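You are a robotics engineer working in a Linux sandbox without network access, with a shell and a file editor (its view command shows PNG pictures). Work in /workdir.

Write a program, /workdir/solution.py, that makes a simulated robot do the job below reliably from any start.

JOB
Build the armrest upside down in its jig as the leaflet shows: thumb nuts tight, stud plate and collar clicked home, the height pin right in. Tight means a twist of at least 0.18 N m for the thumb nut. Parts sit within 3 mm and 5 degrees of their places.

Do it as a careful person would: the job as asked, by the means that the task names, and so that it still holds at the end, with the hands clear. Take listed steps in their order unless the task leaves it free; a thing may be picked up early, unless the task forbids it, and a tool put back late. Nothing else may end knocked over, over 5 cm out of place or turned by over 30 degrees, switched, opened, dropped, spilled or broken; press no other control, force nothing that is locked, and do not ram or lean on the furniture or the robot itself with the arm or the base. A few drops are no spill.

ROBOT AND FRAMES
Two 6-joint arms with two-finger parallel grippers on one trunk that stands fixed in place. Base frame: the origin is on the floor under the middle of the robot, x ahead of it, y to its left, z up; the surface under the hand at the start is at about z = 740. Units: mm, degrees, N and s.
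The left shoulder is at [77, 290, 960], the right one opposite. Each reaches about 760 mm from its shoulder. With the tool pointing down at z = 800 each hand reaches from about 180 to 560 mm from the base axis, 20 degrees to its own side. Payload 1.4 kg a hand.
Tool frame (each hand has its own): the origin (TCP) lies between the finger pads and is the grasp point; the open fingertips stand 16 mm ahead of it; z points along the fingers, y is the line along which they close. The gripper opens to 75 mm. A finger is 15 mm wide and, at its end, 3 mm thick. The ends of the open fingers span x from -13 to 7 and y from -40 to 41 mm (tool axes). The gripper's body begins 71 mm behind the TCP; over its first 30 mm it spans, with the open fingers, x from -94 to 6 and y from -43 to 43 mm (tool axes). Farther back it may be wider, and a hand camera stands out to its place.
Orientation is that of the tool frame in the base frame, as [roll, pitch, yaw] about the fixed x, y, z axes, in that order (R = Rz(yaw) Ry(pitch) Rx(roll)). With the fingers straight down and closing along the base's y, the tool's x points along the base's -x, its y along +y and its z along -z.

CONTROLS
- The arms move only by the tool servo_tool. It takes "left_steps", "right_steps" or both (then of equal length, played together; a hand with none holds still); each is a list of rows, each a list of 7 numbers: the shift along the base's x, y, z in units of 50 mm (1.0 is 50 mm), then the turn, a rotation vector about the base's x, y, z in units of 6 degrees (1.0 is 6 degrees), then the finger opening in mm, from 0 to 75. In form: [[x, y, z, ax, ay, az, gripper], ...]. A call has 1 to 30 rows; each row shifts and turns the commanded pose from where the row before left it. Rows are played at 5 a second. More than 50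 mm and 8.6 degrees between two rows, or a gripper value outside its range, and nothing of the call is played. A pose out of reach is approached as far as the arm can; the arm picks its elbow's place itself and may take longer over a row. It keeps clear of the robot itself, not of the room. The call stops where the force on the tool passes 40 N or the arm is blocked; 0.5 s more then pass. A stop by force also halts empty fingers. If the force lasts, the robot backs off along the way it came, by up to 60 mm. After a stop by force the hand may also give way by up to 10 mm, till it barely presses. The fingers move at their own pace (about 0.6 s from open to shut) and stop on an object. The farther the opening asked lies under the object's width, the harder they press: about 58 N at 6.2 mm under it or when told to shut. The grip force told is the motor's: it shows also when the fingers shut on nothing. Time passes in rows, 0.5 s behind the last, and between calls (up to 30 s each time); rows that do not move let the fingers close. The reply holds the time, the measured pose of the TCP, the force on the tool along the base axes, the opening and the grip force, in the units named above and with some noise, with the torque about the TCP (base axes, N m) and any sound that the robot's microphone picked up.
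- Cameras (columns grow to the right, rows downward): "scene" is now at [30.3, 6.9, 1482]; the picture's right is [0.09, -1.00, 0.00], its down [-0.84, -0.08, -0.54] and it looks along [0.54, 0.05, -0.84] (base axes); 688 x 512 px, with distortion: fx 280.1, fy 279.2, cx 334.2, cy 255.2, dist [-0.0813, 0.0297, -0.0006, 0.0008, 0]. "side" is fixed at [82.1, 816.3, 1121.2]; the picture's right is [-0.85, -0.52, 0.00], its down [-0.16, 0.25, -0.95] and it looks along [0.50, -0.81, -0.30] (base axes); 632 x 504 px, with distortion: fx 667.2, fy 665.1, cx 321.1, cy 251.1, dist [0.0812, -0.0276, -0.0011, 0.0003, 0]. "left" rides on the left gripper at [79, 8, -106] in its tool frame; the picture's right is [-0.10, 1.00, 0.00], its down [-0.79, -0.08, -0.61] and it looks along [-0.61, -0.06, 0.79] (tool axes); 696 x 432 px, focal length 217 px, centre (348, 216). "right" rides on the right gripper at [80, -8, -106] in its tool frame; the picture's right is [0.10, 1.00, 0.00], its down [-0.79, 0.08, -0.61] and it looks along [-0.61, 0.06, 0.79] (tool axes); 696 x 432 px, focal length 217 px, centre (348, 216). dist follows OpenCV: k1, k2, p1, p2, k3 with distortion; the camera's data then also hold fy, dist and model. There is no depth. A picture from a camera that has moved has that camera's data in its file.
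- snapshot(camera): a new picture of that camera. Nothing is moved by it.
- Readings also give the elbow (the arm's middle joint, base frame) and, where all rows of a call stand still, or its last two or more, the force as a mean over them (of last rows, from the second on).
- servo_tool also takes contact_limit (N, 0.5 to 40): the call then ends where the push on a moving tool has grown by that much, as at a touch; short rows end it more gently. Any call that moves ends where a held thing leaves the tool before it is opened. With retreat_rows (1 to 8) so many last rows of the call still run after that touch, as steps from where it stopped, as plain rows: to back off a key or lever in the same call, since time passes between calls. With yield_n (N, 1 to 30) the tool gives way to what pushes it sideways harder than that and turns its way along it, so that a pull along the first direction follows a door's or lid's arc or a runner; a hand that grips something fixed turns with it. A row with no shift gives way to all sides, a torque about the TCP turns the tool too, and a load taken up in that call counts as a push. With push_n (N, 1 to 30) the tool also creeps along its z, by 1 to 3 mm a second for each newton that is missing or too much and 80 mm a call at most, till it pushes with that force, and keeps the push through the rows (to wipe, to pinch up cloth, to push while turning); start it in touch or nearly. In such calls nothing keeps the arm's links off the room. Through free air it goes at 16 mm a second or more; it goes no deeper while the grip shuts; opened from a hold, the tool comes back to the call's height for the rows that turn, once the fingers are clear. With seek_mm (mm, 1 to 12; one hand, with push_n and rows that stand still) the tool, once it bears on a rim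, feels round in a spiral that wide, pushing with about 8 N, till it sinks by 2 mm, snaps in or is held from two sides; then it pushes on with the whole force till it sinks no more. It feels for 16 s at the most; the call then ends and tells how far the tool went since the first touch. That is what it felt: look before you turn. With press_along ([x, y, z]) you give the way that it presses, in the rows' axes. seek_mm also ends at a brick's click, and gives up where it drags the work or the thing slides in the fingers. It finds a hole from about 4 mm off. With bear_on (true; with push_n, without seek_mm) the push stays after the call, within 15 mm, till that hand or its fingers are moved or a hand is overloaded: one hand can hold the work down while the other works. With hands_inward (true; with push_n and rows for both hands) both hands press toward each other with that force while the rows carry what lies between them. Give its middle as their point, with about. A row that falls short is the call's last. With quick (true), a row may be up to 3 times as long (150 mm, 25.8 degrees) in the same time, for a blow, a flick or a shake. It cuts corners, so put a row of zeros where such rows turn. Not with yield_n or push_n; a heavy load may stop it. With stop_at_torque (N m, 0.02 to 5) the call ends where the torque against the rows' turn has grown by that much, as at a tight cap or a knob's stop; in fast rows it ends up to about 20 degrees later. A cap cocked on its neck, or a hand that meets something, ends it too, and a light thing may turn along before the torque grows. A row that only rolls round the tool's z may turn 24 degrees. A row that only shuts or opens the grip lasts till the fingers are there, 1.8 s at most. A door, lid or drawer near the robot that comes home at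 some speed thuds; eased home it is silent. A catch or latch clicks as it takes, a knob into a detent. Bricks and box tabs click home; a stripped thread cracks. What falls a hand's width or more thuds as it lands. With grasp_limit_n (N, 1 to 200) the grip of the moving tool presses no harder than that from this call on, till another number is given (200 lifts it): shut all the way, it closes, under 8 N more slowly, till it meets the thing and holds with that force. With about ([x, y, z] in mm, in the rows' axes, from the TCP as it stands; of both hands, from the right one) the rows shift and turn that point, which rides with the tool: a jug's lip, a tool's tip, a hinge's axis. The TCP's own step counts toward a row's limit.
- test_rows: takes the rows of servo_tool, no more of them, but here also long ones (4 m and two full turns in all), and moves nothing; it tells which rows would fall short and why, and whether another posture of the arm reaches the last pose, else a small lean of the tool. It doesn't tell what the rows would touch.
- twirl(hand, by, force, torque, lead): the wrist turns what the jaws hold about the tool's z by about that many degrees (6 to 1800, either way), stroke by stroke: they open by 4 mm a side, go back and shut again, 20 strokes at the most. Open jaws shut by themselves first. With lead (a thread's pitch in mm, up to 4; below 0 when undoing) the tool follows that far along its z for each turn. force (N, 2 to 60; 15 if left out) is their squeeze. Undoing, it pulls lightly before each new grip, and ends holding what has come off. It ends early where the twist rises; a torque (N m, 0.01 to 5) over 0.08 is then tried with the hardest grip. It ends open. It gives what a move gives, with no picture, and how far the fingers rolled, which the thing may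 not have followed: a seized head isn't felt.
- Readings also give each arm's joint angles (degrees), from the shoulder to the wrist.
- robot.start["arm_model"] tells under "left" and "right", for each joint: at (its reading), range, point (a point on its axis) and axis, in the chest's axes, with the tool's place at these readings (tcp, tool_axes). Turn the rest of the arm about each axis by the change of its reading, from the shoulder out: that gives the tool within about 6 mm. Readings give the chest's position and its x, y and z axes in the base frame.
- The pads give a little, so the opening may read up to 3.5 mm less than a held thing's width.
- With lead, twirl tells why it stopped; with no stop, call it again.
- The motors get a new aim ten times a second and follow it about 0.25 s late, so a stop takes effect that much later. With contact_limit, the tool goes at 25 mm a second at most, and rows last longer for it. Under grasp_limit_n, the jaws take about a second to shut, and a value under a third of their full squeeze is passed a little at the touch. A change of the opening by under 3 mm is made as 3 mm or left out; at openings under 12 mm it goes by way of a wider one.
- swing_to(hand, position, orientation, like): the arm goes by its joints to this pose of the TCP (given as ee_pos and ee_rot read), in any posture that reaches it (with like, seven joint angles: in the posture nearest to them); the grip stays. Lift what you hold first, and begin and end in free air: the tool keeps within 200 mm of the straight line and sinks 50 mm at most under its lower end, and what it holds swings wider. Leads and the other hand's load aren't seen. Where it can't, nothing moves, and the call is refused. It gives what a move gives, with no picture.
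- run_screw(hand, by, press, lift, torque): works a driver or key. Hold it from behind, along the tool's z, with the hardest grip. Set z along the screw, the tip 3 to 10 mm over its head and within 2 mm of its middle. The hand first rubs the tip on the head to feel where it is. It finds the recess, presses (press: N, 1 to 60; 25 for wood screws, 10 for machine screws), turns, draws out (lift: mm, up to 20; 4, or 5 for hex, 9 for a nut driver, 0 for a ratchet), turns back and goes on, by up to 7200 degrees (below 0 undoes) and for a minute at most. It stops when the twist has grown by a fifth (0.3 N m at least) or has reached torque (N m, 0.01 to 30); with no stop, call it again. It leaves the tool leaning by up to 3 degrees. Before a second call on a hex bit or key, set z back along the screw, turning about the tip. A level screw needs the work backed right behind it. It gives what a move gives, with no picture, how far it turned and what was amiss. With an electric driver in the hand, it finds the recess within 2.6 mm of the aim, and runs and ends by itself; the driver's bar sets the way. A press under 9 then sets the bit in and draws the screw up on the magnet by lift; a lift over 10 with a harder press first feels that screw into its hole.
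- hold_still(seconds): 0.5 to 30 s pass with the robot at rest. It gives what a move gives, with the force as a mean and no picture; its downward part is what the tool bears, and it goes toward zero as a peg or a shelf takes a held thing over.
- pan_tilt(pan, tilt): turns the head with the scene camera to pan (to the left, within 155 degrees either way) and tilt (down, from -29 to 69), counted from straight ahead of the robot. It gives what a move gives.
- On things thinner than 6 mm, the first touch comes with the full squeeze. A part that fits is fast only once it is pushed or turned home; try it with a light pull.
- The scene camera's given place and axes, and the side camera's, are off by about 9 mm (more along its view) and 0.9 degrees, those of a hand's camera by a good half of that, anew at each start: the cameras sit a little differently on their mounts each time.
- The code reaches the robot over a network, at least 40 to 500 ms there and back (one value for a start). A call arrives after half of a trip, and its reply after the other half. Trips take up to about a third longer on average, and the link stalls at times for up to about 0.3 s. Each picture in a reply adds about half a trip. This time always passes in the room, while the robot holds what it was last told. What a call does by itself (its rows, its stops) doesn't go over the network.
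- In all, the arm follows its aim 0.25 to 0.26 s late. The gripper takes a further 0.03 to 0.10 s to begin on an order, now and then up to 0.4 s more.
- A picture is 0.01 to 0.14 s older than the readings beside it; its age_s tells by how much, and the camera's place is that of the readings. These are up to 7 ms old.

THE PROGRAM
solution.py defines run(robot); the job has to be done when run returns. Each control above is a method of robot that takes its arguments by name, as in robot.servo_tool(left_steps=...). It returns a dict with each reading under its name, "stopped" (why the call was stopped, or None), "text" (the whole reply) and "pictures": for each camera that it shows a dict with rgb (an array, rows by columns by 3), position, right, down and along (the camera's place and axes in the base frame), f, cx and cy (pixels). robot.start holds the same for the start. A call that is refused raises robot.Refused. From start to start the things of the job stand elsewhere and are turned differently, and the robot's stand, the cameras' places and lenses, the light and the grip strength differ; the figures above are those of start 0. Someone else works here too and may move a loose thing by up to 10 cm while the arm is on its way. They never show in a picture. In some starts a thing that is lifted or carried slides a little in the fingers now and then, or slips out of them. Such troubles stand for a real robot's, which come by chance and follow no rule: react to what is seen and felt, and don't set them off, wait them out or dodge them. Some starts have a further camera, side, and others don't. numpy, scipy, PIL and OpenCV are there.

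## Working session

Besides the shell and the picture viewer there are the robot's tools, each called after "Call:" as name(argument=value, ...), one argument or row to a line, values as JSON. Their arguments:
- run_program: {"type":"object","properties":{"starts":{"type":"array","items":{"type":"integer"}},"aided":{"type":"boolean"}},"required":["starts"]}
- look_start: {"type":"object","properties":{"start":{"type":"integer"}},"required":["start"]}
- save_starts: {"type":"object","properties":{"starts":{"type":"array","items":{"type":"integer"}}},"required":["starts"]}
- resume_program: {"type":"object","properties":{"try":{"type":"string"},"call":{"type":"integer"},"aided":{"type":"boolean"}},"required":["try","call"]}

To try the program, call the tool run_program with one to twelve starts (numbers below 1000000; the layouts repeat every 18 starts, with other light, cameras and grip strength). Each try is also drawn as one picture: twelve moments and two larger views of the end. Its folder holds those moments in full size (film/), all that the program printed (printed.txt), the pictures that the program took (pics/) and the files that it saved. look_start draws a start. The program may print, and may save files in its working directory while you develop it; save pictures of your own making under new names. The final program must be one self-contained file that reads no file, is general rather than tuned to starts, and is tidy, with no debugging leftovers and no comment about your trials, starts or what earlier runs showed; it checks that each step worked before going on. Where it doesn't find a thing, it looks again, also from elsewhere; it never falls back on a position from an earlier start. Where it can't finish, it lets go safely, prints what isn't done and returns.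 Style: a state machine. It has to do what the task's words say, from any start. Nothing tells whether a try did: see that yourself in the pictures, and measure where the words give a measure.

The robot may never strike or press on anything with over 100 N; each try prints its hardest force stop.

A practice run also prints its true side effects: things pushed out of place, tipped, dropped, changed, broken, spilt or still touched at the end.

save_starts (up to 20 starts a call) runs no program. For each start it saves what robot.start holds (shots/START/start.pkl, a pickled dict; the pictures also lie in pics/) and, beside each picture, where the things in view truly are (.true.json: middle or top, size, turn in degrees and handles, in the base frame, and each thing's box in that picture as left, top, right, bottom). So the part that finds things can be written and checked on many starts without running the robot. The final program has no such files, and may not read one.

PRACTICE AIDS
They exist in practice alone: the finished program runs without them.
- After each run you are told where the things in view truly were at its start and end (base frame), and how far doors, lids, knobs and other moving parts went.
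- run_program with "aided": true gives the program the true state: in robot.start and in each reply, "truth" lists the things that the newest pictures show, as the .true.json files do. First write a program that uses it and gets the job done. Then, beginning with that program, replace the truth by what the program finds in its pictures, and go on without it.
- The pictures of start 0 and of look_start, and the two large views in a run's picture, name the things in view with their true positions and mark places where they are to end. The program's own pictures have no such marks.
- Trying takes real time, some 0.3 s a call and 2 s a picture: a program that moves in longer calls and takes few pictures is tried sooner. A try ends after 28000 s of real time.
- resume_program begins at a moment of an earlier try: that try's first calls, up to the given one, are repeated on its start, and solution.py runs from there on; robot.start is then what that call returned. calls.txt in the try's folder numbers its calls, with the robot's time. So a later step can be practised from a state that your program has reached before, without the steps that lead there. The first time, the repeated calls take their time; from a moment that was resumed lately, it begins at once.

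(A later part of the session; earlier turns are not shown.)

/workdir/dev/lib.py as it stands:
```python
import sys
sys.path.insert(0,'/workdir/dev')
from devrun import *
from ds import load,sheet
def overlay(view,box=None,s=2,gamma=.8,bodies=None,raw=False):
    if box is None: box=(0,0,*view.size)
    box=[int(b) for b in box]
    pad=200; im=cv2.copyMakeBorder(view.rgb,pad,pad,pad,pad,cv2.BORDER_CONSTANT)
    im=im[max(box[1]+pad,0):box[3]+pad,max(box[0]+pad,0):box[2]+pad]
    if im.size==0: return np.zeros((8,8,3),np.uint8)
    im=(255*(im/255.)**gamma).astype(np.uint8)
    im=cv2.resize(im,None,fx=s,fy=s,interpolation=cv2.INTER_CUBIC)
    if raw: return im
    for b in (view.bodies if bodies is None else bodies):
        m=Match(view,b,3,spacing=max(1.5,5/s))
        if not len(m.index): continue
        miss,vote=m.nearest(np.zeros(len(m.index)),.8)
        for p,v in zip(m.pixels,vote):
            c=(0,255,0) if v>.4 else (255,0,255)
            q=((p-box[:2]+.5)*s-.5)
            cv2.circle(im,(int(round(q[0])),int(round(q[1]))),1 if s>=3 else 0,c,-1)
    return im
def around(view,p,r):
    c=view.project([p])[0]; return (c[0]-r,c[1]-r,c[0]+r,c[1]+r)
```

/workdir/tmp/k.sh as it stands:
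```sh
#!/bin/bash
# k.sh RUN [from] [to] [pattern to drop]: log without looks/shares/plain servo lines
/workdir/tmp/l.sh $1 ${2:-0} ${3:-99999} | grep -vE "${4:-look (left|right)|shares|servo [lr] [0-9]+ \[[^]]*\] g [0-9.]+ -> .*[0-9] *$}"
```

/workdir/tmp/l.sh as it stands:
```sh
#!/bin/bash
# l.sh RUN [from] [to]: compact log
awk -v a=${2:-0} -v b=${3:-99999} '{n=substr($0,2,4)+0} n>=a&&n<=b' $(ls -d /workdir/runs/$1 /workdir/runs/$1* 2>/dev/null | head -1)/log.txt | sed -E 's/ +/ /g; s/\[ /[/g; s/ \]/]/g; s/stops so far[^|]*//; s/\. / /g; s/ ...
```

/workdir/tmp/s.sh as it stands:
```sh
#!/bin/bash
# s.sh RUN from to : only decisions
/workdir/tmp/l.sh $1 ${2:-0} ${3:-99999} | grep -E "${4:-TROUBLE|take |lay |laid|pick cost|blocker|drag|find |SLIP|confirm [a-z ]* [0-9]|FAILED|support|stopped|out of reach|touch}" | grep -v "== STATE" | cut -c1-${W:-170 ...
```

```bash
cd /workdir && grep -h -o "heard: [a-z, ]*" runs/03[4-7]_start*/log.txt | sort | uniq -c; for r in runs/03[4-7]_start*; do grep -H "heard: [a-z, ]*pop" $r/log.txt | sed 's/  */ /g' | cut -c1-250; done; echo; for r in runs/03[57]_start*; do echo $r; grep -A3 "push_n': 27" $r/log.txt | grep "push_n" | sed 's/  */ /g' | sed "s/servo.*{/{/" | cut -c1-200; done
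```

```text
      3 heard: pop
     22 heard: snap
      2 heard: snap 
      1 heard: snap, snap
runs/035_start23/log.txt:[ 419 847 97] servo l 5 [0. 0. 0. 0. 0. 0.] g 0.0 {'push_n': 8, 'seek_mm': 4} -> [505.9 121. 834.8] F [ 3.4 -1.4 2.7] T [ 0.09 -0.28 -0.02] gap 24.2 56.2 the left tool went since the first touch: [-3.1, 4.3, -4.3] | heard: po
runs/037_start19/log.txt:[ 160 332 63] servo l 8 [0. 0. 0. 0. 0. 0.] g 0.0 {'push_n': 1} -> [502.8 42. 801.5] F [0.5 2. 3.9] T [-0.27 -0.01 -0.03] gap 37.4 60.0 heard: pop
runs/037_start28/log.txt:[ 273 571 71] servo l 8 [0. 0. 0. 0. 0. 0.] g 0.0 {'push_n': 1} -> [507.9 -48.6 799.1] F [-2.1 2.9 2.2] T [-0.34 0.01 -0.04] gap 37.2 60.1 heard: pop

runs/035_start23
[ 186 349 53] {'push_n': 27.0} -> [507.7 52.4 793.3] F [-4.9 12.6 25.7] T [ 0.57 -0.34 0.04] gap 37.2 56.4 heard: snap
[ 991 1776 130] {'push_n': 27.0} -> [522. 49.7 900.8] F [-8.5 -4.1 26.5] T [0.15 0.6 0.4 ] gap 62.9 55.3 heard: snap, snap
runs/035_start33
[ 115 253 40] {'push_n': 27.0} -> [559.8 43.4 793.8] F [-3.5 9.7 25.3] T [ 0.81 -0.17 0.1 ] gap 37.6 53.3 
[ 128 280 41] {'push_n': 27.0} -> [554.9 -0.1 805.5] F [-6.3 -7.1 28. ] T [-0.35 0.08 -0.1 ] gap 0.0 41.8 heard: snap
[ 129 282 41] {'push_n': 1} -> [555.9 0.1 811.7] F [-5.6 -3.4 2. ] T [ 0.04 0.01 -0.05] gap 0.0 41.9 
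[1335 2732 224] {'push_n': 27.0} -> [552.3 8.4 910.7] F [-11.7 -4.6 26.5] T [-0.11 0.85 0.03] gap 63.0 54.3 heard: snap
runs/035_start35
[ 126 250 40] {'push_n': 27.0} -> [ 461.2 -254.8 788.5] F [-14. -6.6 26. ] T [-0.23 -0.28 -0.05] gap 37.1 55.1 heard: snap
[ 892 1554 101] {'push_n': 27.0} -> [ 461.4 -255.3 900.2] F [ 0.7 -1. 27.2] T [0.31 0.62 0.08] gap 37.1 54.5 heard: snap
runs/035_start38
[ 132 236 43] {'push_n': 27.0} -> [507.2 31.1 793.3] F [-5.9 16.4 27.2] T [ 0.91 -0.1 0.16] gap 37.5 58.0 
[ 147 263 44] {'push_n': 27.0} -> [506.3 -6.4 801.7] F [-8.9 -1.9 27.6] T [-0.02 0.04 0.03] gap 0.0 41.3 heard: snap
[ 148 265 44] {'push_n': 1} -> [507.1 -5.7 806.8] F [-4.2 -3.1 2.6] T [-0.05 -0.01 -0.01] gap 0.0 41.7 
[ 879 1453 100] {'push_n': 27.0} -> [499.3 1.1 906. ] F [-9. -3. 25.9] T [-0.22 0.38 -0.2 ] gap 63.0 57.7 heard: snap
runs/035_start42
[ 192 348 64] {'push_n': 27.0} -> [557. -1.8 787.3] F [-3.9 13.7 23.7] T [ 0.62 -0.06 0.13] gap 37.4 53.2 
[ 207 374 65] {'push_n': 27.0} -> [557.6 -10.6 800.3] F [-13.8 -3.6 27.1] T [0.09 0.19 0.08] gap 0.0 34.5 heard: snap
[ 208 376 65] {'push_n': 1} -> [558.3 -9.8 806.3] F [-4.5 -1.3 1.7] T [ 0.02 -0.02 -0.04] gap 0.0 34.5 
[1666 3054 251] {'push_n': 27.0} -> [562.2 1.8 907.9] F [-9.3 -3.4 25. ] T [-0.17 0.58 -0.05] gap 63.1 52.8 
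[1678 3072 253] {'push_n': 27.0} -> [558.2 -1. 917.8] F [-6. -9.4 23.6] T [0.01 0.06 0.04] gap 0.0 36.1 heard: snap
[1679 3074 253] {'push_n': 1} -> [547. -1.7 925.9] F [-5.2 -2.7 4.4] T [ 0. -0.02 0. ] gap 0.0 36.2 
runs/035_start44
[ 246 467 80] {'push_n': 27.0} -> [554.9 13.6 790.7] F [-4.1 12.9 25. ] T [ 0.67 -0.05 0.25] gap 37.4 56.0 heard: snap
runs/037_start19
[ 158 329 63] {'push_n': 27.0} -> [501.4 43.1 794.7] F [-3.4 10.4 25.8] T [ 0.88 -0.29 0.23] gap 37.4 60.8 heard: snap
runs/037_start21
[ 179 367 64] {'push_n': 27.0} -> [508.4 51.7 787.1] F [-2.9 11.4 25.4] T [ 0.43 -0.18 -0.02] gap 37.3 52.2 heard: snap
[1052 1821 142] {'push_n': 27.0} -> [507. 48. 901.4] F [-9.8 -5.3 25.4] T [0.15 0.47 0.25] gap 63.1 51.7 
[1065 1845 144] {'push_n': 27.0} -> [494.8 52.8 905.6] F [-8. 8.6 25.8] T [ 0.11 -0.22 0.13] gap 0.0 39.9 heard: snap
[1066 1847 144] {'push_n': 1} -> [495.8 52.8 914.6] F [-4.5 2.9 3.6] T [-0.02 -0.01 -0.01] gap 0.0 39.4 
runs/037_start22
[ 169 370 54] {'push_n': 27.0} -> [506.1 -65.8 794.9] F [-1. -1.4 26.5] T [0.07 0.34 0.08] gap 37.0 57.6 heard: snap
[1030 2139 141] {'push_n': 27.0} -> [500.9 -49.7 899.4] F [-5.4 -1.7 26.7] T [-0.2 0.21 -0.17] gap 63.0 57.2 heard: snap
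runs/037_start25
[ 198 462 71] {'push_n': 27.0} -> [506.3 -46.9 799.5] F [-5.4 -3.1 25.6] T [-0.19 0.07 0.1 ] gap 37.2 56.8 heard: snap
[ 992 2101 145] {'push_n': 27.0} -> [501.1 -45.4 909.1] F [-6.4 -1.7 25.8] T [-0.28 0.26 -0.1 ] gap 63.0 57.2 heard: snap
runs/037_start27
[ 201 411 68] {'push_n': 27.0} -> [501.8 45.3 796.9] F [-5.8 11.2 25.3] T [ 0.54 -0.42 0.26] gap 37.2 55.6 heard: snap
[1090 1928 156] {'push_n': 27.0} -> [510.1 49. 905.3] F [-9.6 -5. 25.1] T [0.02 0.55 0.63] gap 62.9 54.9 
[1105 1957 158] {'push_n': 27.0} -> [499.3 44. 920.6] F [-7.2 -0.4 25.7] T [-0.09 0.24 -0.06] gap 0.0 37.6 heard: snap
[1106 1959 158] {'push_n': 1} -> [496.7 42.4 927.8] F [-3.9 2. 2.7] T [ 0. 0. -0.02] gap 0.0 37.7 
runs/037_start28
[ 271 568 70] {'push_n': 27.0} -> [506.9 -48.1 791.7] F [-6.8 11.9 26.1] T [ 0.46 -0.52 0.18] gap 37.2 60.2 heard: snap
[1354 2467 176] {'push_n': 27.0} -> [509.8 -69.1 895.3] F [ -2.6 -10.2 26.5] T [-0.44 0.35 0.15] gap 37.0 59.9 
[1366 2485 177] {'push_n': 27.0} -> [500.7 -56.7 908.3] F [-6. -7.6 26.2] T [ 0.01 -0.04 -0.04] gap 0.0 46.2 heard: snap
[1367 2487 177] {'push_n': 1} -> [501.7 -56.7 917.6] F [-4.7 -3. 3. ] T [0.05 0.01 0.01] gap 0.0 45.7 
```

```bash
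cd /workdir && W=260 tmp/k.sh 037_start28 262 300 | cut -c1-220; echo; W=260 tmp/k.sh 035_start23 412 430 | cut -c1-260; grep -n "heard: pop" runs/035_start23/log.txt | cut -c200-
```

```text
[262 552 70] lack [2.72 -2.12 6.52 -0.14 0.07 0.35] [([514.0, -48.0, 802.0], -90.0, 0)]
[266 558 70] steer [-0.4 0.42 -1.2] [-0.04 -0.07 -0.03]
[268 562 70] lack [2.33 1.72 3.5 0.49 -0.45 -0.29] [([509.0, -50.0, 797.0], -90.0, 0)]
[269 565 70] servo l 9 [0 0 0 0 0 0] g 0.0 {'push_n': 5.0} -> [508.1 -46.9 797.8] F [-0.1 1.7 6.2] T [0.29 -0.12 0.04] gap 37.0 59.5 
[270 565 70] lack [2.07 1.73 3.35 0.54 -0.16 -0.42] [([509.0, -50.0, 797.0], -90.0, 0)]
[271 568 70] servo l 12 [0 0 0 0 0 0] g 0.0 {'push_n': 27.0} -> [506.9 -48.1 791.7] F [-6.8 11.9 26.1] T [0.46 -0.52 0.18] gap 37.2 60.2 heard: snap
[272 568 71] SLIP 5.22235545616355 [0.82 0 -0.22 -0.05 -2.31 0.14]
[272 568 71] lack [-0.72 8.76 0.47 1.36 0.22 -0.15] [([509.0, -51.0, 796.0], -90.0, 1)]
[273 571 71] servo l 8 [0 0 0 0 0 0] g 0.0 {'push_n': 1} -> [507.9 -48.6 799.1] F [-2.1 2.9 2.2] T [-0.34 0.01 -0.04] gap 37.2 60.1 heard: pop
[275 574 71] == STATE confirm stud plate
[276 574 71] confirm stud plate 0.75 [-0.37 4 1.91 0.24 -0.31 -0.08] [([509.0, -51.0, 797.0], -90.0, 0)]
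[276 574 71] == STATE choose stud plate
[276 574 73] == STATE pick glide strip
[276 574 73] pick cost 6.627700568137149
[276 574 73] take glide strip grasp [-7.78 1.23 14.9 163.21 7.18 -63] skew 6.794253591735141
[276 574 73] reach glide strip left open 49.0 way [0 0 1] 65.0
[279 581 73] steer [-0.6 1.04 2.15] [-0.28 -0.01 0.09]
[281 583 73] steer [-0.2 -0 0.12] [-0.24 0.01 0.14]
[283 586 74] steer [0.64 -1.41 1.94] [0.3 -0.13 0.25]
[285 589 74] steer [0.65 -1.43 -0.3] [-0.18 -0.14 0.01]
[287 592 74] steer [-0.91 -1.11 -0.77] [0.3 -0.07 -0.3]
[289 593 74] at [-0 -0.68 -0.35]
[291 595 74] hold [0.48 1.55 1.77 6.05 -0.86 3.68] bias [-0.06 -0.05 0.46 -0.02 0.34 0.05] False
[293 598 75] == STATE deliver glide strip
[295 601 75] steer [0.89 0.82 2.9] [0.61 -0.13 0.3]
[295 601 75] == STATE insert glide strip
[299 608 76] both 0.59 560 0.41 [-1.44 -1.07 1.51 0.4 0.9 0.57]
[299 608 76] both 0.69 556 0.5 [-1.79 -1.16 1.77 1.58 0.77 0.17]
[299 608 76] both 0.65 556 0.53 [-1.99 -0.99 1.97 2.07 0.88 -0.13]
[299 608 76] both 0.6 559 0.49 [-1.88 -0.96 1.77 2.49 0.9 -0.01]
[299 608 76] SECOND [-1.79 -1.16 1.77 1.58 0.77 0.17]

[412 819 96] servo l 5 [0 0 0 0 0 0] g 0.0 {'push_n': 8, 'seek_mm': 4} -> [503.2 114.9 835.3] F [4.4 -1.1 0.9] T [0.19 -0.09 -0.02] gap 24.0 55.6 the left tool went since the first touch: [-5.3, -0.2, -4.2]
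[416 827 97] steer [-0.51 1.06 -2.22] [0.17 0.54 0.01]
[418 830 97] lack [-1 -0.83 9.63 -1.27 -0.09 0] [([512.0, 114.0, 832.0], -46.0, 2), ([413.0, -325.0, 760.0], -90.0, 0)]
[419 847 97] servo l 5 [0 0 0 0 0 0] g 0.0 {'push_n': 8, 'seek_mm': 4} -> [505.9 121 834.8] F [3.4 -1.4 2.7] T [0.09 -0.28 -0.02] gap 24.2 56.2 the left tool went since the first touch: [-3.1, 4.3, -4.3] | heard: pop
[423 854 97] steer [-1.89 1.91 -2.12] [-0.19 0.12 -0.07]
[425 858 97] lack [0.9 0.79 6.49 -1.37 0.48 0] [([511.0, 116.0, 830.0], -46.0, 2), ([413.0, -325.0, 760.0], -90.0, 0)]
[426 860 97] servo l 7 [0 0 0 0 0 0] g 0.0 {'push_n': 5.0} -> [508.4 117.2 838.1] F [-3.9 1.7 7.2] T [-0.08 0.08 -0.03] gap 24.0 55.8 
[427 864 97] servo l 15 [1.65 5.27 2.81 -1.78 -1.17 -59.97] g 0.0 {'push_n': 4, 'stop_at_torque': 0.4} -> [509.2 120.7 840.5] F [-4.1 2.9 4.2] T [-0.23 -0.08 0.06] gap 24.0 56.0 
[428 864 98] lack [-0.67 0.32 6.19 0.14 1.87 -0] [([510.0, 116.0, 829.0], -106.0, 1), ([413.0, -325.0, 760.0], -90.0, 0)]
[429 866 98] servo l 8 [0 0 0 0 0 0] g 0.0 {'push_n': 1} -> [509.5 120.7 841] F [-3.3 1.6 2.3] T [-0.21 -0.06 0.04] gap 24.0 56.1 
first touch: [-3.1, 4.3, -4.3] | heard: pop
```

```bash
cd /workdir && grep -c "heard" runs/037_start28/raw.txt; grep -n "heard" runs/037_start28/log.txt | sed 's/  */ /g' | cut -c1-60,150-; grep -B30 "heard" runs/03[57]_start*/raw.txt | grep -c "^.*# .* snapshot" ; tmp/s.sh 037_start25 1000 1200 | cut -c1-200; tmp/l.sh 037_start25 1000 1200 | grep "== STATE" | cut -c1-80 | tr '\n' ';'
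```

```text
4
460:[ 271 568 70] servo l 12 [0. 0. 0. 0. 0. 0.] g 0.0 {'pusheard: snap
465:[ 273 571 71] servo l 8 [0. 0. 0. 0. 0. 0.] g 0.0 {'push pop
714:[ 408 851 87] servo l 5 [0. 0. 0. 0. 0. 0.] g 0.0 {'push0 60.1 the left tool went since the first touch: [0.0, 2.5, -0.8] | heard: snap | stopped in row 5 (left hand): it sank and bears again, or is held from two sides; the commanded pose is now the measured one
2266:[1366 2485 177] servo r 13 [0. 0. 0. 0. 0. 0.] g 0.0 {'2 heard: snap
20
[1022 2166 150] LOOK right FAILED
[1022 2166 153] find seat bracket 25.3 [179.97 -355.21 34.4 99.24 53.12 -87.92]
[1022 2166 157] drag [-64.82 -4.88 0]
[1022 2166 157] touch right [108.46 -466.7 55.75 -31.19 152.13 -16.66] 1.633731308656193
[1038 2240 498] find seat bracket 6.3 [-66.08 92.99 179.63 -116.19 -118.03 -10.69]
[1041 2278 749] find seat bracket 5.4 [-134.45 168.58 62.79 75.02 62.53 77.64]
[1046 2355 1263] find seat bracket 6.0 [-227.65 178.4 131.41 146.82 14.16 -67.7]
[1049 2394 1535] find seat bracket 3.0 [7.84 133.64 64.91 80.64 -73.25 -70.52]
[1054 2437 1788] find seat bracket 6.3 [-116.92 179.51 9.97 76.01 67.21 73.44]
[1056 2470 2060] find seat bracket 0 None
[1064 2584 2280] find seat bracket 5.6 [-281.8 122.47 70.47 -57.82 52.56 32.69]
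[1067 2622 2538] find seat bracket 5.6 [1.48 135.22 41.95 72.74 -61.92 -77.26]
[1070 2661 2805] find seat bracket 5.7 [-79.12 254.73 154.86 -57.17 -93.01 -4.14]
[1073 2701 3066] find seat bracket 7.2 [-108.86 121.5 168.3 -123.95 -123.99 -7.94]
[1073 2701 3068] pick cost 15.028802607576715
[1074 2734 3068] take seat bracket grasp [8.43 0 82.93 76.07 0 -163.14] skew 0.0
[1077 2740 3068] support seat bracket 958 0.12
[1077 2740 3068] TROUBLE the seat bracket is not where it was 
[1092 2773 3081] find seat bracket 0 None
[1131 2885 3107] find seat bracket 29.2 [180.41 -356.1 33.77 99.56 52.33 -88.12]
[1131 2885 3109] drag [-64.82 -4.79 0]
[1131 2885 3109] touch right [102.65 -463.56 54.1 -77.78 151.46 -41.38] 1.8043402304826104
[1149 2976 3450] find seat bracket 2.9 [-104.01 89.57 158.67 -121.89 -119.62 -27.67]
[1152 3015 3696] find seat bracket 3.8 [-33.82 405.05 61.59 45.39 -39.16 85.99]
[1155 3055 3965] find seat bracket 5.5 [-30.21 275.11 127.92 -106.49 83.41 75.09]
[1158 3094 4256] find seat bracket 8.0 [-197.6 290.56 129.72 -41.11 92.4 -6.68]
[1158 3094 4256] pick cost 6.541192190809651
[1159 3128 4256] take seat bracket grasp [-9.53 24.5 130.95 -80.93 46.72 -46.72] skew 0.0
[1162 3133 4257] LOOK left FAILED
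[1164 3135 4257] LOOK left FAILED
[1165 3135 4257] LOOK left FAILED
[1167 3140 4257] LOOK left FAILED
[1169 3144 4257] LOOK left FAILED
[1171 3147 4257] LOOK left FAILED
[1173 3150 4257] LOOK left FAILED
[1175 3154 4257] LOOK left FAILED
[1177 3157 4257] LOOK left FAILED
[1179 3161 4258] TROUBLE the seat bracket is not where it was 
[1007 2135 149] == STATE search seat bracket;[1022 2166 153] == STATE choose seat bracket;[1022 2166 156] == STATE fetch seat bracket;[1034 2199 157] == STATE search seat bracket;[1041 2278 749] == STATE choose seat bracket;[1041 2278 749] == STATE search seat bracket;[1046 2355 1263] == STATE choose seat bracket;[1046 2355 1263] == STATE search seat bracket;[1054 2437 1788] == STATE choose seat bracket;[1054 2437 1788] == STATE search seat bracket;[1064 2584 2280] == STATE choose seat bracket;[1064 2584 2280] == STATE search seat bracket;[1070 2661 2805] == STATE choose seat bracket;[1070 2661 2805] == STATE search seat bracket;[1073 2701 3066] == STATE choose seat bracket;[1073 2701 3068] == STATE pick seat bracket;[1077 2740 3068] == STATE recover seat bracket;[1078 2740 3068] == STATE choose seat bracket;[1078 2740 3068] == STATE search seat bracket;[1131 2885 3107] == STATE choose seat bracket;[1131 2885 3109] == STATE fetch seat bracket;[1145 2936 3110] == STATE search seat bracket;[1152 3015 3696] == STATE choose seat bracket;[1152 3015 3696] == STATE search seat bracket;[1158 3094 4256] == STATE choose seat bracket;[1158 3094 4256] == STATE pick seat bracket;[1179 3161 4258] == STATE give_up seat bracket;[1180 3164 4258] == STATE end seat bracket;
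```

```bash
cd /workdir && cat src/70_plan.py
```

```text
# ---------------------------------------------------------------- ways to take a part and to put it

PAD_POINTS = np.array([point for point in grid(np.arange(-21, 6, 2.0), 0, np.arange(-6, 15.1, 1.5))
                       if FINGER_ROOM.height(point[None] + 1.5 * Y)[0] < -0.7])


def skin(shape, tools, reaches):
    """How far to either side the shape extends in front of each point of the finger pads."""
    sides = np.full((2, len(tools), len(PAD_POINTS)), -np.inf)
    for first in range(0, len(tools), 500):
        some = slice(first, first + 500)
        origins, reach = carry(tools[some], PAD_POINTS).astype(np.float32), reaches[some, None]
        for solid in shape.solids:
            planes = solid.planes.astype(np.float32)
            slope = tools[some, None, :3, 1].astype(np.float32) @ planes[:, :3].T
            cut = -(origins @ planes[:, :3].T + planes[:, 3]) / np.where(np.abs(slope) < 1e-6, 1e-6, slope)
            enter = np.maximum(np.where(slope <= -1e-6, cut, -np.inf).max(2), -reach)
            leave = np.minimum(np.where(slope > -1e-6, cut, np.inf).min(2), reach)
            sides[:, some] = np.where(enter < leave, np.maximum(sides[:, some], [leave, -enter]), sides[:, some])
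    return sides


def pinched(kind, hold, width):
    """The hold as the shutting fingers make it: the part square to the pads and midway between them."""
    axes = np.vstack([hold[:3, :3] @ axis for axis, _, _ in kind.pinches])
    axis = axes[np.abs(axes[:, 1]).argmax()]
    if kind.round:
        axis = unit(Y - hold[:3, 2] * hold[1, 2])
    hold = turned_about((0, 0, TIP - 5), turn_onto(axis * np.sign(axis[1]), Y)) @ hold
    half = skin(kind.shape, inv(hold)[None], np.array([width / 2 + 8])).max((1, 2))
    return shift(y=(half[1] - half[0]) / 2) @ hold if np.isfinite(half).all() else hold


class Grasps:
    """Poses of the tool, in a part's own frame, in which the fingers pinch it well."""

    known = {}

    def __init__(self, poses, widths, costs, skews):
        self.poses, self.widths, self.costs, self.skews = map(np.asarray, (poses, widths, costs, skews))

    @staticmethod
    def trials(kind):
        """Tool poses square to the faces that can be pinched, and the widths there."""
        tools = [frame(np.concatenate([turn_onto(Y, sign * axis) @ rot(Y, np.arange(0, 360, 10)) for sign in (1, -1)]),
                       anchors[:, None]).reshape(-1, 4, 4) for axis, _, anchors in kind.pinches]
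        return np.concatenate(tools), np.repeat([width for _, width, _ in kind.pinches], [len(some) for some in tools])

    @classmethod
    def square(cls, kind):
        if kind not in cls.known:
            tools, widths = cls.trials(kind)
            grasps = cls.rated(kind, tools @ shift(z=5 - TIP), widths, 0 * widths)
            cls.known[kind] = grasps.only(np.isfinite(grasps.costs))
        return cls.known[kind]

    @classmethod
    def askew(cls, part, arm):
        """Grasps that meet the faces at an angle, bred for a part that lies at the end of the arm's reach."""
        squares, widths = cls.trials(part.kind)
        bodies, scatter = arm.world.obstacles([part]), np.array([4, 0, 4, 28, 5, 28])
        bases = arm.dice.choice(np.flatnonzero((part.pose @ squares)[:, 2, 2] < -0.2), 40000)
        twists = arm.dice.uniform(-1, 1, (len(bases), 6)) * scatter
        twists[:, 3::2] *= arm.dice.uniform(0, 1.5, (len(bases), 1)).clip(0, 1)
        poses = part.pose @ squares[bases] @ from_twist(twists) @ shift(z=5 - TIP)
        tips = poses[:, 2, :3] @ FINGER_ROOM.corners[:4].T + poses[:, 2, 3:] - np.abs(poses[:, 2, 1:2]) * widths[bases, None] / 2
        some = np.flatnonzero((tips.min(1) > ground_under(part.middle)) & np.isfinite(strain(arm, poses, False)[0]))[:2000]
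        bases, twists = bases[some], twists[some]
        for step in (0.3, 0.2, 0.12, 0.08, 0):
            tools = squares[bases] @ from_twist(twists) @ shift(z=5 - TIP)
            grasps = cls.rated(part.kind, tools, widths[bases], np.hypot(twists[:, 3], twists[:, 5]))
            some = np.flatnonzero(np.isfinite(grasps.costs))
            grasps = grasps.only(some)
            if not step or not len(some):
                return grasps
            poses = part.pose @ grasps.poses
            reach, room = arm.reaches(poses)[1], hand_room(arm, poses, grasps.widths, bodies)
            costs = (grasps.costs + 25 / np.maximum(reach, 5) + 0.5 * np.maximum(5 - reach, 0)
                     + cramped(np.maximum(room, 1)) + 3 * np.maximum(1 - room, 0))
            best = some[grasps.varied(costs, 30)]
            parents = np.r_[best, best[(len(best) * arm.dice.uniform(0, 1, 500) ** 2).astype(int)]]
            bases, twists = bases[parents], twists[parents]
            twists[len(best):] += step * arm.dice.normal(size=(500, 6)) * [15, 0, 8, 20, 25, 20]

    @classmethod
    def rated(cls, kind, tools, widths, skews):
        """Centres the tools; their costs grow as the pads meet less of the part or its weight twists them more."""
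        sides = skin(kind.shape, tools, widths / 2 + 6 + skews / 4)
        half = np.maximum(sides.max(2), 0)
        touch = sides > half[..., None] - 1.4
        count = np.maximum(touch.sum(2), 1)
        middles = touch @ PAD_POINTS / count[..., None]
        lever = np.sum(touch * np.linalg.norm(PAD_POINTS - middles[:, :, None], axis=3), 2) / count
        lever = np.maximum(lever.mean(0), 0.1)
        depth = TIP - np.where(touch, PAD_POINTS[:, 2], TIP).min(2).max(0)
        tools = tools @ frame(place=np.outer(half[0] - half[1], Y) / 2)
        offset = np.abs(carry(inv(tools), [kind.balance])[:, 0] - middles.mean(0))
        twisting = np.hypot(offset[:, 0], offset[:, 2]) / lever + offset[:, 1] / (lever + 0.35 * widths)
        costs = 14 / count.min(0) + 4 / np.maximum(depth - 2.5, 0.1) + (skews / 13) ** 2 + 0.08 * kind.weight * twisting
        good = (count.min(0) >= 5) & (costs < 12) & (np.linalg.norm(middles[0] - middles[1], axis=1) < 0.6 * widths)
        widths = np.where(skews > 0, 2 * np.ceil(half.sum(0) / 2), widths)
        good &= (widths < 69) & (skews < 28)
        for gap in np.unique(widths[good]):
            some = np.flatnonzero(good & (widths == gap))
            good[some] = Probe.of_hand("left", gap + 4).clearance(tools[some], [Body(kind.shape, [])], 3) > 0.6
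        return cls(tools, widths, np.where(good, costs, np.inf), skews)

    def squared(self, kind):
        """The same grasps as they are once the shutting fingers have set the part square."""
        poses = [inv(pinched(kind, inv(pose), width)) if skew else pose for pose, width, skew in zip(self.poses, self.widths, self.skews)]
        return Grasps(np.reshape(poses, (-1, 4, 4)), self.widths, self.costs, self.skews)

    def only(self, some):
        return Grasps(self.poses[some], self.widths[some], self.costs[some], self.skews[some])

    def varied(self, costs, most):
        """Numbers of the cheapest grasp from each of several directions."""
        order = np.argsort(costs)[:np.isfinite(costs).sum()]
        return order[thinned(self.poses[order, :3, 1:3].reshape(-1, 6), 0.22)[:most]] if len(order) else order


def strain(arm, tools, exact=True, grace=0):
    """A cost for tool poses that grows near the limits of the arm; infinite beyond them, less some grace."""
    joints, room = arm.reaches(tools) if exact else solve_joints(arm.side, arm.roughly(tools))
    room = room if exact else room - 2
    cost = 5 / np.maximum(room, 1) + (angle_between(tools[..., :3, 2], -Z) / 65) ** 2 + (joints[..., 4] / 75) ** 2
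    return np.where((room > 3.5 - grace) & (joints[..., 2] < 155 + grace), cost, np.inf), joints


def taking(arm, tools):
    """What a grasp costs besides its own pose: the lift, and a camera that sees the part at a grazing angle."""
    steepness = tools[:, 2, :3] @ unit(arm.mount.pose[:3, 3])
    return strain(arm, along(Z, 25, tools))[0] / 2 + 3 * np.maximum(0.6 - steepness, 0)


def cramped(room, grace=0):
    return np.where(room > 0.8 - grace / 1.5, 3 / np.maximum(room, 0.8) - 3 / 8 + 2 * np.maximum(0.8 - room, 0), np.inf)


def hand_room(arm, tools, widths, bodies, wider=7):
    """How far the hand keeps from some bodies at each pose when it is opened a little wider than a part."""
    room = np.zeros(len(tools))
    for width in np.unique(widths):
        room[widths == width] = Probe.of_hand(arm.side, min(width + wider, 75)).clearance(tools[widths == width], bodies, 8)
    return room


def posing(arm, tools, widths, bodies, grace=0, shut=False):
    """The cost of having the open hand, and if asked also the shut one, at each of some poses."""
    costs = np.full(len(tools), np.inf)
    some = np.flatnonzero(tools[:, 2, 2] < 0.2)
    cost, joints = strain(arm, tools[some], grace=grace)
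    some, joints, cost = (values[np.isfinite(cost)] for values in (some, joints, cost))
    room = np.minimum(hand_room(arm, tools[some], widths[some], bodies), arm.link_room(joints, 8, alone=True))
    if shut:
        room = np.minimum(room, 1 + 2 * hand_room(arm, tools[some], widths[some], bodies, -3))
    costs[some] = cost + cramped(room, grace)
    return costs


def holding(arm, poses, grasps, bodies, grace=0, shut=False):
    """The cost of holding a part at each of some poses by each of some grasps."""
    tools = (poses[:, None] @ grasps.poses).reshape(-1, 4, 4)
    return posing(arm, tools, np.tile(grasps.widths, len(poses)), bodies, grace, shut).reshape(len(poses), len(grasps.poses))


ASIDE = Body(Shape([box((-60, 60), (-135, 135), (0, 60)), box((20, 60), (-385, -315), (0, 60))], step=100), [])


class Places:
    """Free places on the bench where a part can be laid down in order to take it anew."""

    def __init__(self, world, part, keep_off=()):
        kind, self.part = part.kind, part
        spots = grid(np.arange(-250, 131, 15), np.arange(-420, 381, 15), 0)
        spots[:, 2] = [ground_under(spot) for spot in spots]
        reach = kind.shape.radius + 8
        around = spots[:, None] + np.c_[np.vstack([circle(reach, sides=16), circle(reach / 2, sides=8)]), np.zeros(24)]
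        level = np.all((BENCH.height(around * [1, 1, 0] + 4 * Z, 1) < 0) == (spots[:, 2:] > 0), 1)
        room = np.min([body.shape.height(carry(inv(body.pose), spots + height * Z), reach + 70)
                       for body in [world.leaflet, world.rests, ASIDE] + [other.body for other in world.lying([part])] + list(keep_off)
                       for height in (4, 30)], 0) - reach
        chosen = []
        for k in np.argsort(-room + 0.05 * np.abs(spots[:, 0] + 150)):
            if level[k] and room[k] > 8 and len(chosen) < 7 and all(np.linalg.norm(spots[k] - spot) > 90 for spot in chosen):
                chosen.append(spots[k])
        downs = np.vstack([kind.rests, kind.rests * np.array([-1, -1, 1])][:1 + (len(kind.symmetries) > 1)])
        self.rests = frame(np.array([turn_onto(down, -Z) for down in downs[thinned(downs, 0.01)]]))
        self.rests[:, :3, 3] = -(self.rests[:, :3, :3] @ kind.shape.centre)
        self.rests[:, 2, 3] = -lowest(kind.shape, self.rests[:, :3, :3])
        self.stands = frame(rot(Z, np.arange(0, 360, 20)), np.reshape(chosen, (-1, 1, 3))).reshape(-1, 4, 4)
        self.leaning = [self.leans(rest) for rest in self.rests]

    def leans(self, rest):
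        """Poses on an edge from which the part tips back onto this rest, and their costs."""
        kind = self.part.kind
        poses, costs = [rest], [0.0]
        for axis in (X, -X, Y, -Y):
            angles = np.arange(0, 71, 5.0)
            leaned = frame(rot(axis, angles)) @ rest
            leaned[:, 2, 3] = -lowest(kind.shape, leaned[:, :3, :3])
            rise = carry(leaned, [kind.balance])[:, 0, 2] - carry(rest, [kind.balance])[0, 2]
            for k in range(2, len(angles) - 3):
                if np.diff(rise[:k + 4]).min() > 0 and rise[k] < 13:
                    poses.append(leaned[k])
                    costs.append(0.5 + angles[k] / 20 + rise[k] / 6)
        return np.array(poses), np.array(costs)

    def costs(self, arm, grasps, lean, grace=0):
        """For each rest, stand and grasp the cost of holding the part there, and its pose on each rest."""
        costs = np.full((len(self.rests), len(self.stands), len(grasps.poses)), np.inf)
        chosen = np.zeros((len(self.rests), len(grasps.poses), 4, 4))
        for k, (poses, extra) in enumerate(self.leaning):
            tools = poses[:None if lean else 1, None] @ grasps.poses
            rooms = np.zeros(tools.shape[:2])
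            for width in np.unique(grasps.widths):
                some, outline = grasps.widths == width, hand_corners(arm.side, min(width + 7, 75))
                rooms[:, some] = (tools[:, some, 2, :3] @ outline.T).min(2) + tools[:, some, 2, 3]
            cost = cramped(np.minimum(rooms, 8), grace) + extra[:len(tools), None] + (angle_between(tools[..., :3, 2], -Z) / 50) ** 2
            best, cost = cost.argmin(0), cost.min(0)
            chosen[k], some = poses[best], np.flatnonzero(np.isfinite(cost))
            costs[k][:, some] = cost[some] + strain(arm, self.stands[:, None] @ tools[best[some], some], False, grace)[0]
        return costs, chosen


Pick = namedtuple("Pick", "plan cost arm grasp tool")


class Plan:
    """The cheapest way to bring one part to its seat, or only out of the way, by as many grasps as it takes."""

    def __init__(self, world, arms, part, seat=None, keep_off=()):
        self.world, self.arms, self.part, self.seat, self.keep_off = world, arms, part, seat, keep_off
        self.extra_leg = 4.0 + 3 * max(part.lays - 1, 0)
        self.places = self.values = None

    def seating(self, arm, grasps, grace=0):
        """For each way of letting go at the seat and each grasp the cost, and the part's poses for these ways."""
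        if not self.seat:
            return np.full((1, len(grasps.poses)), np.inf), None
        poses, extra = self.seat.releases()
        costs = holding(arm, poses, grasps, self.world.obstacles([self.part]), grace, shut=True) + extra[:, None]
        if self.part.kind is LINER:
            costs[:, np.abs(grasps.poses[:, 1, 1]) < 0.7] = np.inf
        pose, grasp = np.nonzero(np.isfinite(costs))
        ahead = np.tile(self.seat.ahead(), (len(self.seat.shorts), 1, 1))
        costs[pose, grasp] += strain(arm, ahead[pose] @ grasps.poses[grasp], grace=grace)[0] / 2
        return costs, poses

    def weigh_places(self):
        """Works out what it would still cost to finish from each place."""
        self.places = Places(self.world, self.part, self.keep_off)
        self.values = np.zeros((len(self.places.rests), len(self.places.stands)))
        if not self.seat or not self.values.size:
            return
        every, tables = Grasps.square(self.part.kind), []
        for arm in self.arms:
            seating = self.seating(arm, every)[0].min(0)
            some = np.union1d(every.varied(seating + every.costs, 70), every.varied(every.costs, 110)[::1 + len(every.poses) // 900])
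            grasps = every.only(some)
            lift = self.places.costs(arm, grasps, False)[0] + grasps.costs
            tables.append((lift, self.places.costs(arm, grasps, True)[0], self.finishing(arm, grasps, lift, seating[some])))
        self.values += np.inf
        for _ in range(2):
            self.values = np.min([np.minimum(finish, (lift + self.extra_leg + 2 + (drop + self.values[..., None]).min((0, 1))).min(2))
                                  for lift, drop, finish in tables], 0)
        self.values += self.arms[0].dice.uniform(0, 1.5 * max(self.part.lays - 1, 0), self.values.shape)

    def finishing(self, arm, grasps, lift, seating):
        """For each place the cost of one last grasp, with the most promising ones worked out exactly."""
        rough = lift + seating
        rough[rough > np.sort(rough, 2)[..., :3].max(2, keepdims=True)] = np.inf
        rest, stand, grasp = np.unravel_index(np.argsort(rough, None)[:min(np.isfinite(rough).sum(), 900)], rough.shape)
        tools = self.places.stands[stand] @ self.places.rests[rest] @ grasps.poses[grasp]
        exact = posing(arm, tools, grasps.widths[grasp], self.world.obstacles([self.part]), grace=-1) + taking(arm, tools)
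        costs = np.full(rough.shape, np.inf)
        costs[rest, stand, grasp] = exact + grasps.costs[grasp] + seating[grasp]
        return costs.min(2)

    def laying(self, arm, grasps, grace=0):
        """For each grasp the cost of going on by way of the table."""
        if self.places is None:
            self.weigh_places()
        costs, poses = self.places.costs(arm, grasps, True, grace)
        return self.extra_leg + costs + self.values[..., None], poses

    def picks(self):
        """Ways to take the part where it lies, the best first."""
        kind, found = self.part.kind, []
        for askew in (False, True):
            if askew and min([np.inf] + [pick.cost for pick in found]) < (6 if kind in (PAD, PLATE, STRIP) else 30):
                break
            twins, offers = self.part.pose @ kind.symmetries[:None if kind.round and not askew else 1], []
            for arm in self.arms:
                every = Grasps.askew(self.part, arm) if askew else Grasps.square(kind)
                lifting = holding(arm, twins, every, self.world.obstacles([self.part])) + every.costs
                twin, grasp = np.nonzero(np.isfinite(lifting))
                lifting[twin, grasp] += taking(arm, twins[twin] @ every.poses[grasp])
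                some = np.flatnonzero(np.isfinite(lifting.min(0)))
                grasps, lifting = every.only(some), lifting[:, some]
                offers.append((arm, grasps, lifting, self.seating(arm, grasps.squared(kind))[0].min(0)))
            direct = min((lifting.min(0) + onward).min(initial=np.inf) for _, _, lifting, onward in offers)
            for arm, grasps, lifting, onward in offers:
                some = grasps.varied(lifting.min(0), 100)
                if len(some) and direct > lifting.min() + self.extra_leg + 4:
                    onward[some] = np.minimum(onward[some], self.laying(arm, grasps.only(some).squared(kind))[0].min((0, 1), initial=np.inf))
                total = lifting + onward
                for k in grasps.varied(total.min(0), 12):
                    twin = total[:, k].argmin()
                    found.append(Pick(self, total[twin, k], arm, grasps.only([k]), twins[twin] @ grasps.poses[k]))
        return sorted(found, key=lambda pick: pick.cost)
```

```bash
cd /workdir && tmp/l.sh 037_start25 1000 1042 | cut -c1-210 | grep -v shares; cat tmp/v.py | head -30
```

```text
[1000 2118 149] look right q0.82 miss [-0.17 -0.96 0.08 -0.08 -0.18 0.03]
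[1000 2118 149] steer [-1.17 1.15 -1.72] [0.54 -0.21 0.45]
[1001 2122 149] servo r 10 [0.74 -0.84 -18.33 0.19 0.39 0.58] g 0.0 -> [615.4 -527.8 810.8] F [1.8 0.2 0.3] T [0.02 0.03 -0.05] gap 0.0 42.9 
[1002 2122 149] look right q0.79 miss [-0.36 1.17 -0.3 -0.07 -0.02 0.04]
[1002 2122 149] steer [-0.93 -0.06 1.98] [-0.25 0.14 0]
[1003 2125 149] servo r 8 [0 0 0 0 0 0] g 0.0 {'push_n': 4} -> [616.6 -528.7 803.9] F [-0.9 0.4 3.7] T [0 0.07 -0.02] gap 0.0 42.9 
[1004 2129 149] servo r 16 [-64.74 -5.77 0 0 0 0] g 0.0 {'push_n': 4} -> [551.1 -533.5 767.5] F [3.2 -1.2 -1.3] T [0.04 0.02 -0.05] gap 0.0 42.8 
[1005 2131 149] servo r 6 [0 0 0 0 0 0] g 0.0 {'push_n': 1} -> [551.5 -534.4 765.8] F [-2 1.6 2.1] T [-0.06 0.04 -0.03] gap 0.0 43.2 
[1006 2133 149] servo r 6 [0.14 0.14 22.39 -0.02 -0.03 0.02] g 0.0 -> [551.9 -534.4 785.2] F [-0.7 0.8 0.4] T [-0.02 -0.07 -0.04] gap 0.0 43.4 
[1007 2135 149] servo r 1 [0 0 0 0 0 0] g 30.0 -> [552.1 -534.5 785.7] F [-0.2 0.5 -0.4] T [0.03 -0.03 -0.02] gap 30.0 0.1 
[1007 2135 149] == STATE search seat bracket
[1008 2136 149] servo l 1 [0 0 0 0 0 0] g 75.0 -> [246.9 384.1 968.2] F [0.9 0.4 0.4] T [-0.03 0 0] gap 75.0 0.0 
[1009 2139 149] servo r 8 [0.47 1.7 129.88 -0.01 0.09 0.08] g 30.0 -> [552.7 -533.3 913.6] F [-0.7 0.3 -2.2] T [0 -0.03 -0.03] gap 30.0 0.1 
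[1010 2140 149] servo r 1 [0 0 0 0 0 0] g 75.0 -> [553.4 -533.6 915.1] F [-2.1 1.2 -1.1] T [-0.03 -0.03 -0.02] gap 75.0 0.0 
[1011 2143 149] servo r 9 [16.34 94.92 -4.65 -19.67 8.64 53.26] g 75.0 -> [569.1 -439.6 909.6] F [3.1 -1.2 0.6] T [0.03 0.01 -0.05] gap 75.0 0.1 
[1012 2143 149] look right q0.74 miss [0.55 -0.68 -0.18 0.02 -0.15 0]
[1013 2149 149] servo r 19 [5.97 33.94 2.39 41.8 -2.34 -125.75] g 75.0 -> [577 -402.6 915.2] F [-4 1.3 0] T [-0.02 -0.04 0.03] gap 75.0 0.0 
[1014 2149 149] look right q0.86 miss [0.19 1.1 -0.44 -0.14 0.07 0.02]
[1015 2152 150] servo r 7 [50.17 81.59 -7.11 17.78 -5.37 -30.03] g 75.0 -> [625.2 -322.2 908.2] F [-1.3 0.4 -0.2] T [-0.02 0.02 0.04] gap 75.0 0.1 
[1016 2152 150] look right q0.87 miss [-0.02 0.16 0.42 0.01 -0.03 -0]
[1017 2158 150] servo r 18 [-1.08 -129.62 11.74 -77.8 23.09 75.82] g 75.0 -> [624.4 -451.4 920] F [-5.3 0.3 -2] T [0.04 -0.07 -0.02] gap 75.0 0.1 
[1018 2158 150] look right q0.87 miss [-1.08 0.18 -0.74 -0.14 -0.18 0.06]
[1019 2162 150] servo r 13 [-149.65 49.59 8.71 73.74 -31.52 -16.72] g 75.0 -> [473.9 -403.7 925.6] F [1.7 -1.1 -0.3] T [0.02 0.08 0] gap 75.0 0.1 
[1020 2162 150] look right q0.81 miss [0.68 1.05 0.02 -0.11 -0.02 0.1]
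[1021 2166 150] servo r 10 [248.5 58.63 26.77 4.04 -5.54 -19.11] g 75.0 -> [722.9 -342.6 956.9] F [-5.3 0.5 -0.4] T [-0.01 -0.04 0.05] gap 75.0 0.1 
[1022 2166 150] LOOK right FAILED
[1022 2166 153] find seat bracket 25.3 [179.97 -355.21 34.4 99.24 53.12 -87.92]
[1022 2166 153] == STATE choose seat bracket
[1022 2166 156] == STATE fetch seat bracket
[1022 2166 157] drag [-64.82 -4.88 0]
[1022 2166 157] touch right [108.46 -466.7 55.75 -31.19 152.13 -16.66] 1.633731308656193
[1023 2174 157] servo r 1 [0 0 0 0 0 0] g 0.0 -> [722.7 -344.1 954.7] F [1.4 -0.1 0.9] T [0 0.03 0.01] gap 0.0 43.8 
[1024 2178 157] servo r 14 [-105.45 -181.89 -124.63 -63.02 38.66 60.13] g 0.0 -> [618.2 -525.5 830] F [2.4 -0.8 0.3] T [0 0 -0.03] gap 0.0 43.8 
[1025 2178 157] look right q0.79 miss [-0.12 0.77 -0.14 -0.12 -0.03 0.06]
[1025 2178 157] steer [1.4 2.36 0.28] [0.28 -0.22 0.5]
[1026 2182 157] servo r 10 [-1.13 -1.92 -20.58 -0.09 0.39 0.47] g 0.0 -> [615.3 -527.2 810.1] F [-4 1.6 0.6] T [0.01 0 -0.06] gap 0.0 43.7 
[1027 2182 157] look right q0.80 miss [-0.06 -0.21 -0.26 0.07 -0.08 0.04]
[1027 2182 157] steer [-1.39 0.56 2.11] [-0.16 0.71 0.06]
[1028 2186 157] servo r 10 [0.93 -0.3 -0.9 0.04 -0.7 0.23] g 0.0 -> [617 -527.6 809.7] F [0.2 0.9 0.6] T [0.02 0.03 -0.04] gap 0.0 43.8 
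[1029 2186 157] look right q0.79 miss [-0.52 -0.07 -0.14 0 -0.03 -0]
[1029 2186 157] steer [0.66 0.15 1.66] [0.08 -0.15 -0.29]
[1030 2189 157] servo r 8 [0 0 0 0 0 0] g 0.0 {'push_n': 4} -> [617.2 -528.1 802.9] F [-3.4 2.5 4.7] T [0 0.04 -0.01] gap 0.0 43.5 
[1031 2193 157] servo r 16 [-64.75 -5.72 0 0 0 0] g 0.0 {'push_n': 4} -> [552.8 -533.1 770.1] F [2.9 -1.2 -1] T [0 0.02 -0.04] gap 0.0 43.9 
[1032 2195 157] servo r 6 [0 0 0 0 0 0] g 0.0 {'push_n': 1} -> [553.2 -534.1 768.3] F [0.4 -0.9 0.8] T [-0.01 0.04 -0.01] gap 0.0 43.8 
[1033 2197 157] servo r 6 [0.29 0.12 22.5 -0.03 -0.04 0.02] g 0.0 -> [554.4 -534.5 787] F [1 -0.7 -1.6] T [-0.02 -0.01 -0.01] gap 0.0 43.2 
[1034 2199 157] servo r 1 [0 0 0 0 0 0] g 30.0 -> [554.4 -534.9 787] F [0.4 -0.5 -0.8] T [-0.03 -0.02 -0.03] gap 30.0 0.1 
[1034 2199 157] == STATE search seat bracket
[1035 2200 157] servo r 1 [0 0 0 0 0 0] g 75.0 -> [554.2 -534.2 787.4] F [0.2 -0.4 -0.9] T [0.02 -0.05 -0.04] gap 74.8 0.0 
[1036 2234 346] servo l 16 [198.99 -328.87 -68.5 6.05 -10.51 -15.55] g 75.0 -> [443.9 55.7 900.3] F [-2.5 3.6 -1.1] T [-0.05 0 -0.03] gap 75.0 0.0 
[1037 2234 346] look left q0.71 miss [-0.08 -0.68 -0.78 0.08 0.11 -0.03]
[1038 2240 346] servo l 16 [-198.3 330.85 68.14 -5.57 10.02 15.44] g 75.0 -> [246.5 388.7 968.7] F [1.6 1.3 0.4] T [-0.02 0.02 0.02] gap 75.0 0.0 
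[1038 2240 498] find seat bracket 6.3 [-66.08 92.99 179.63 -116.19 -118.03 -10.69]
[1039 2274 512] servo l 13 [148.04 -295.59 -65.68 -14.06 -3.24 23.35] g 75.0 -> [392.8 92.4 903.1] F [2.3 0.4 1] T [0.02 0.03 -0.06] gap 75.0 0.1 
[1040 2274 512] look left q0.71 miss [-0.59 0.72 0.96 0.08 0.08 0]
[1041 2278 513] servo l 13 [-147.2 294.15 65.34 13.29 3.41 -23.35] g 75.0 -> [248.4 385.3 968.4] F [2.6 -0.6 1.1] T [-0.03 -0.03 0.06] gap 75.0 0.0 
[1041 2278 749] find seat bracket 5.4 [-134.45 168.58 62.79 75.02 62.53 77.64]
[1041 2278 749] == STATE choose seat bracket
[1041 2278 749] == STATE search seat bracket
[1042 2312 1099] servo l 13 [173.46 -248.48 -71.6 -0.64 -3.56 -39.34] g 75.0 -> [420.6 136.9 899.2] F [-2.9 1.2 0.5] T [0 -0.01 -0.02] gap 75.0 0.1 
import sys,glob; sys.path.insert(0,'dev')
from lib import *
# usage: v.py run n[,n..] [scale] [x0,y0,x1,y1] [raw]
run=glob.glob(f'runs/{sys.argv[1]}*')[0]; s=float(sys.argv[3]) if len(sys.argv)>3 else 1
box=eval(sys.argv[4]) if len(sys.argv)>4 and sys.argv[4]!='-' else None
ims=[]; cv2.imwrite("tmp/a.png",np.zeros((8,8,3),np.uint8))
for n in sys.argv[2].split(','):
    v=undump(f'{run}/views/{int(n):04d}.pkl')
    for raw in ([True,False] if 'both' in sys.argv else ['raw' in sys.argv]):
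        im=overlay(v,box,s,raw=raw).copy(); cv2.putText(im,n,(4,14),0,.5,(255,255,0),1); ims.append(im)
cols=max(1,min(len(ims),1500//ims[0].shape[1]))
while len(ims)%cols: ims.append(0*ims[0])
cv2.imwrite('tmp/a.png',np.vstack([np.hstack(ims[i:i+cols]) for i in range(0,len(ims),cols)])[...,::-1])
```

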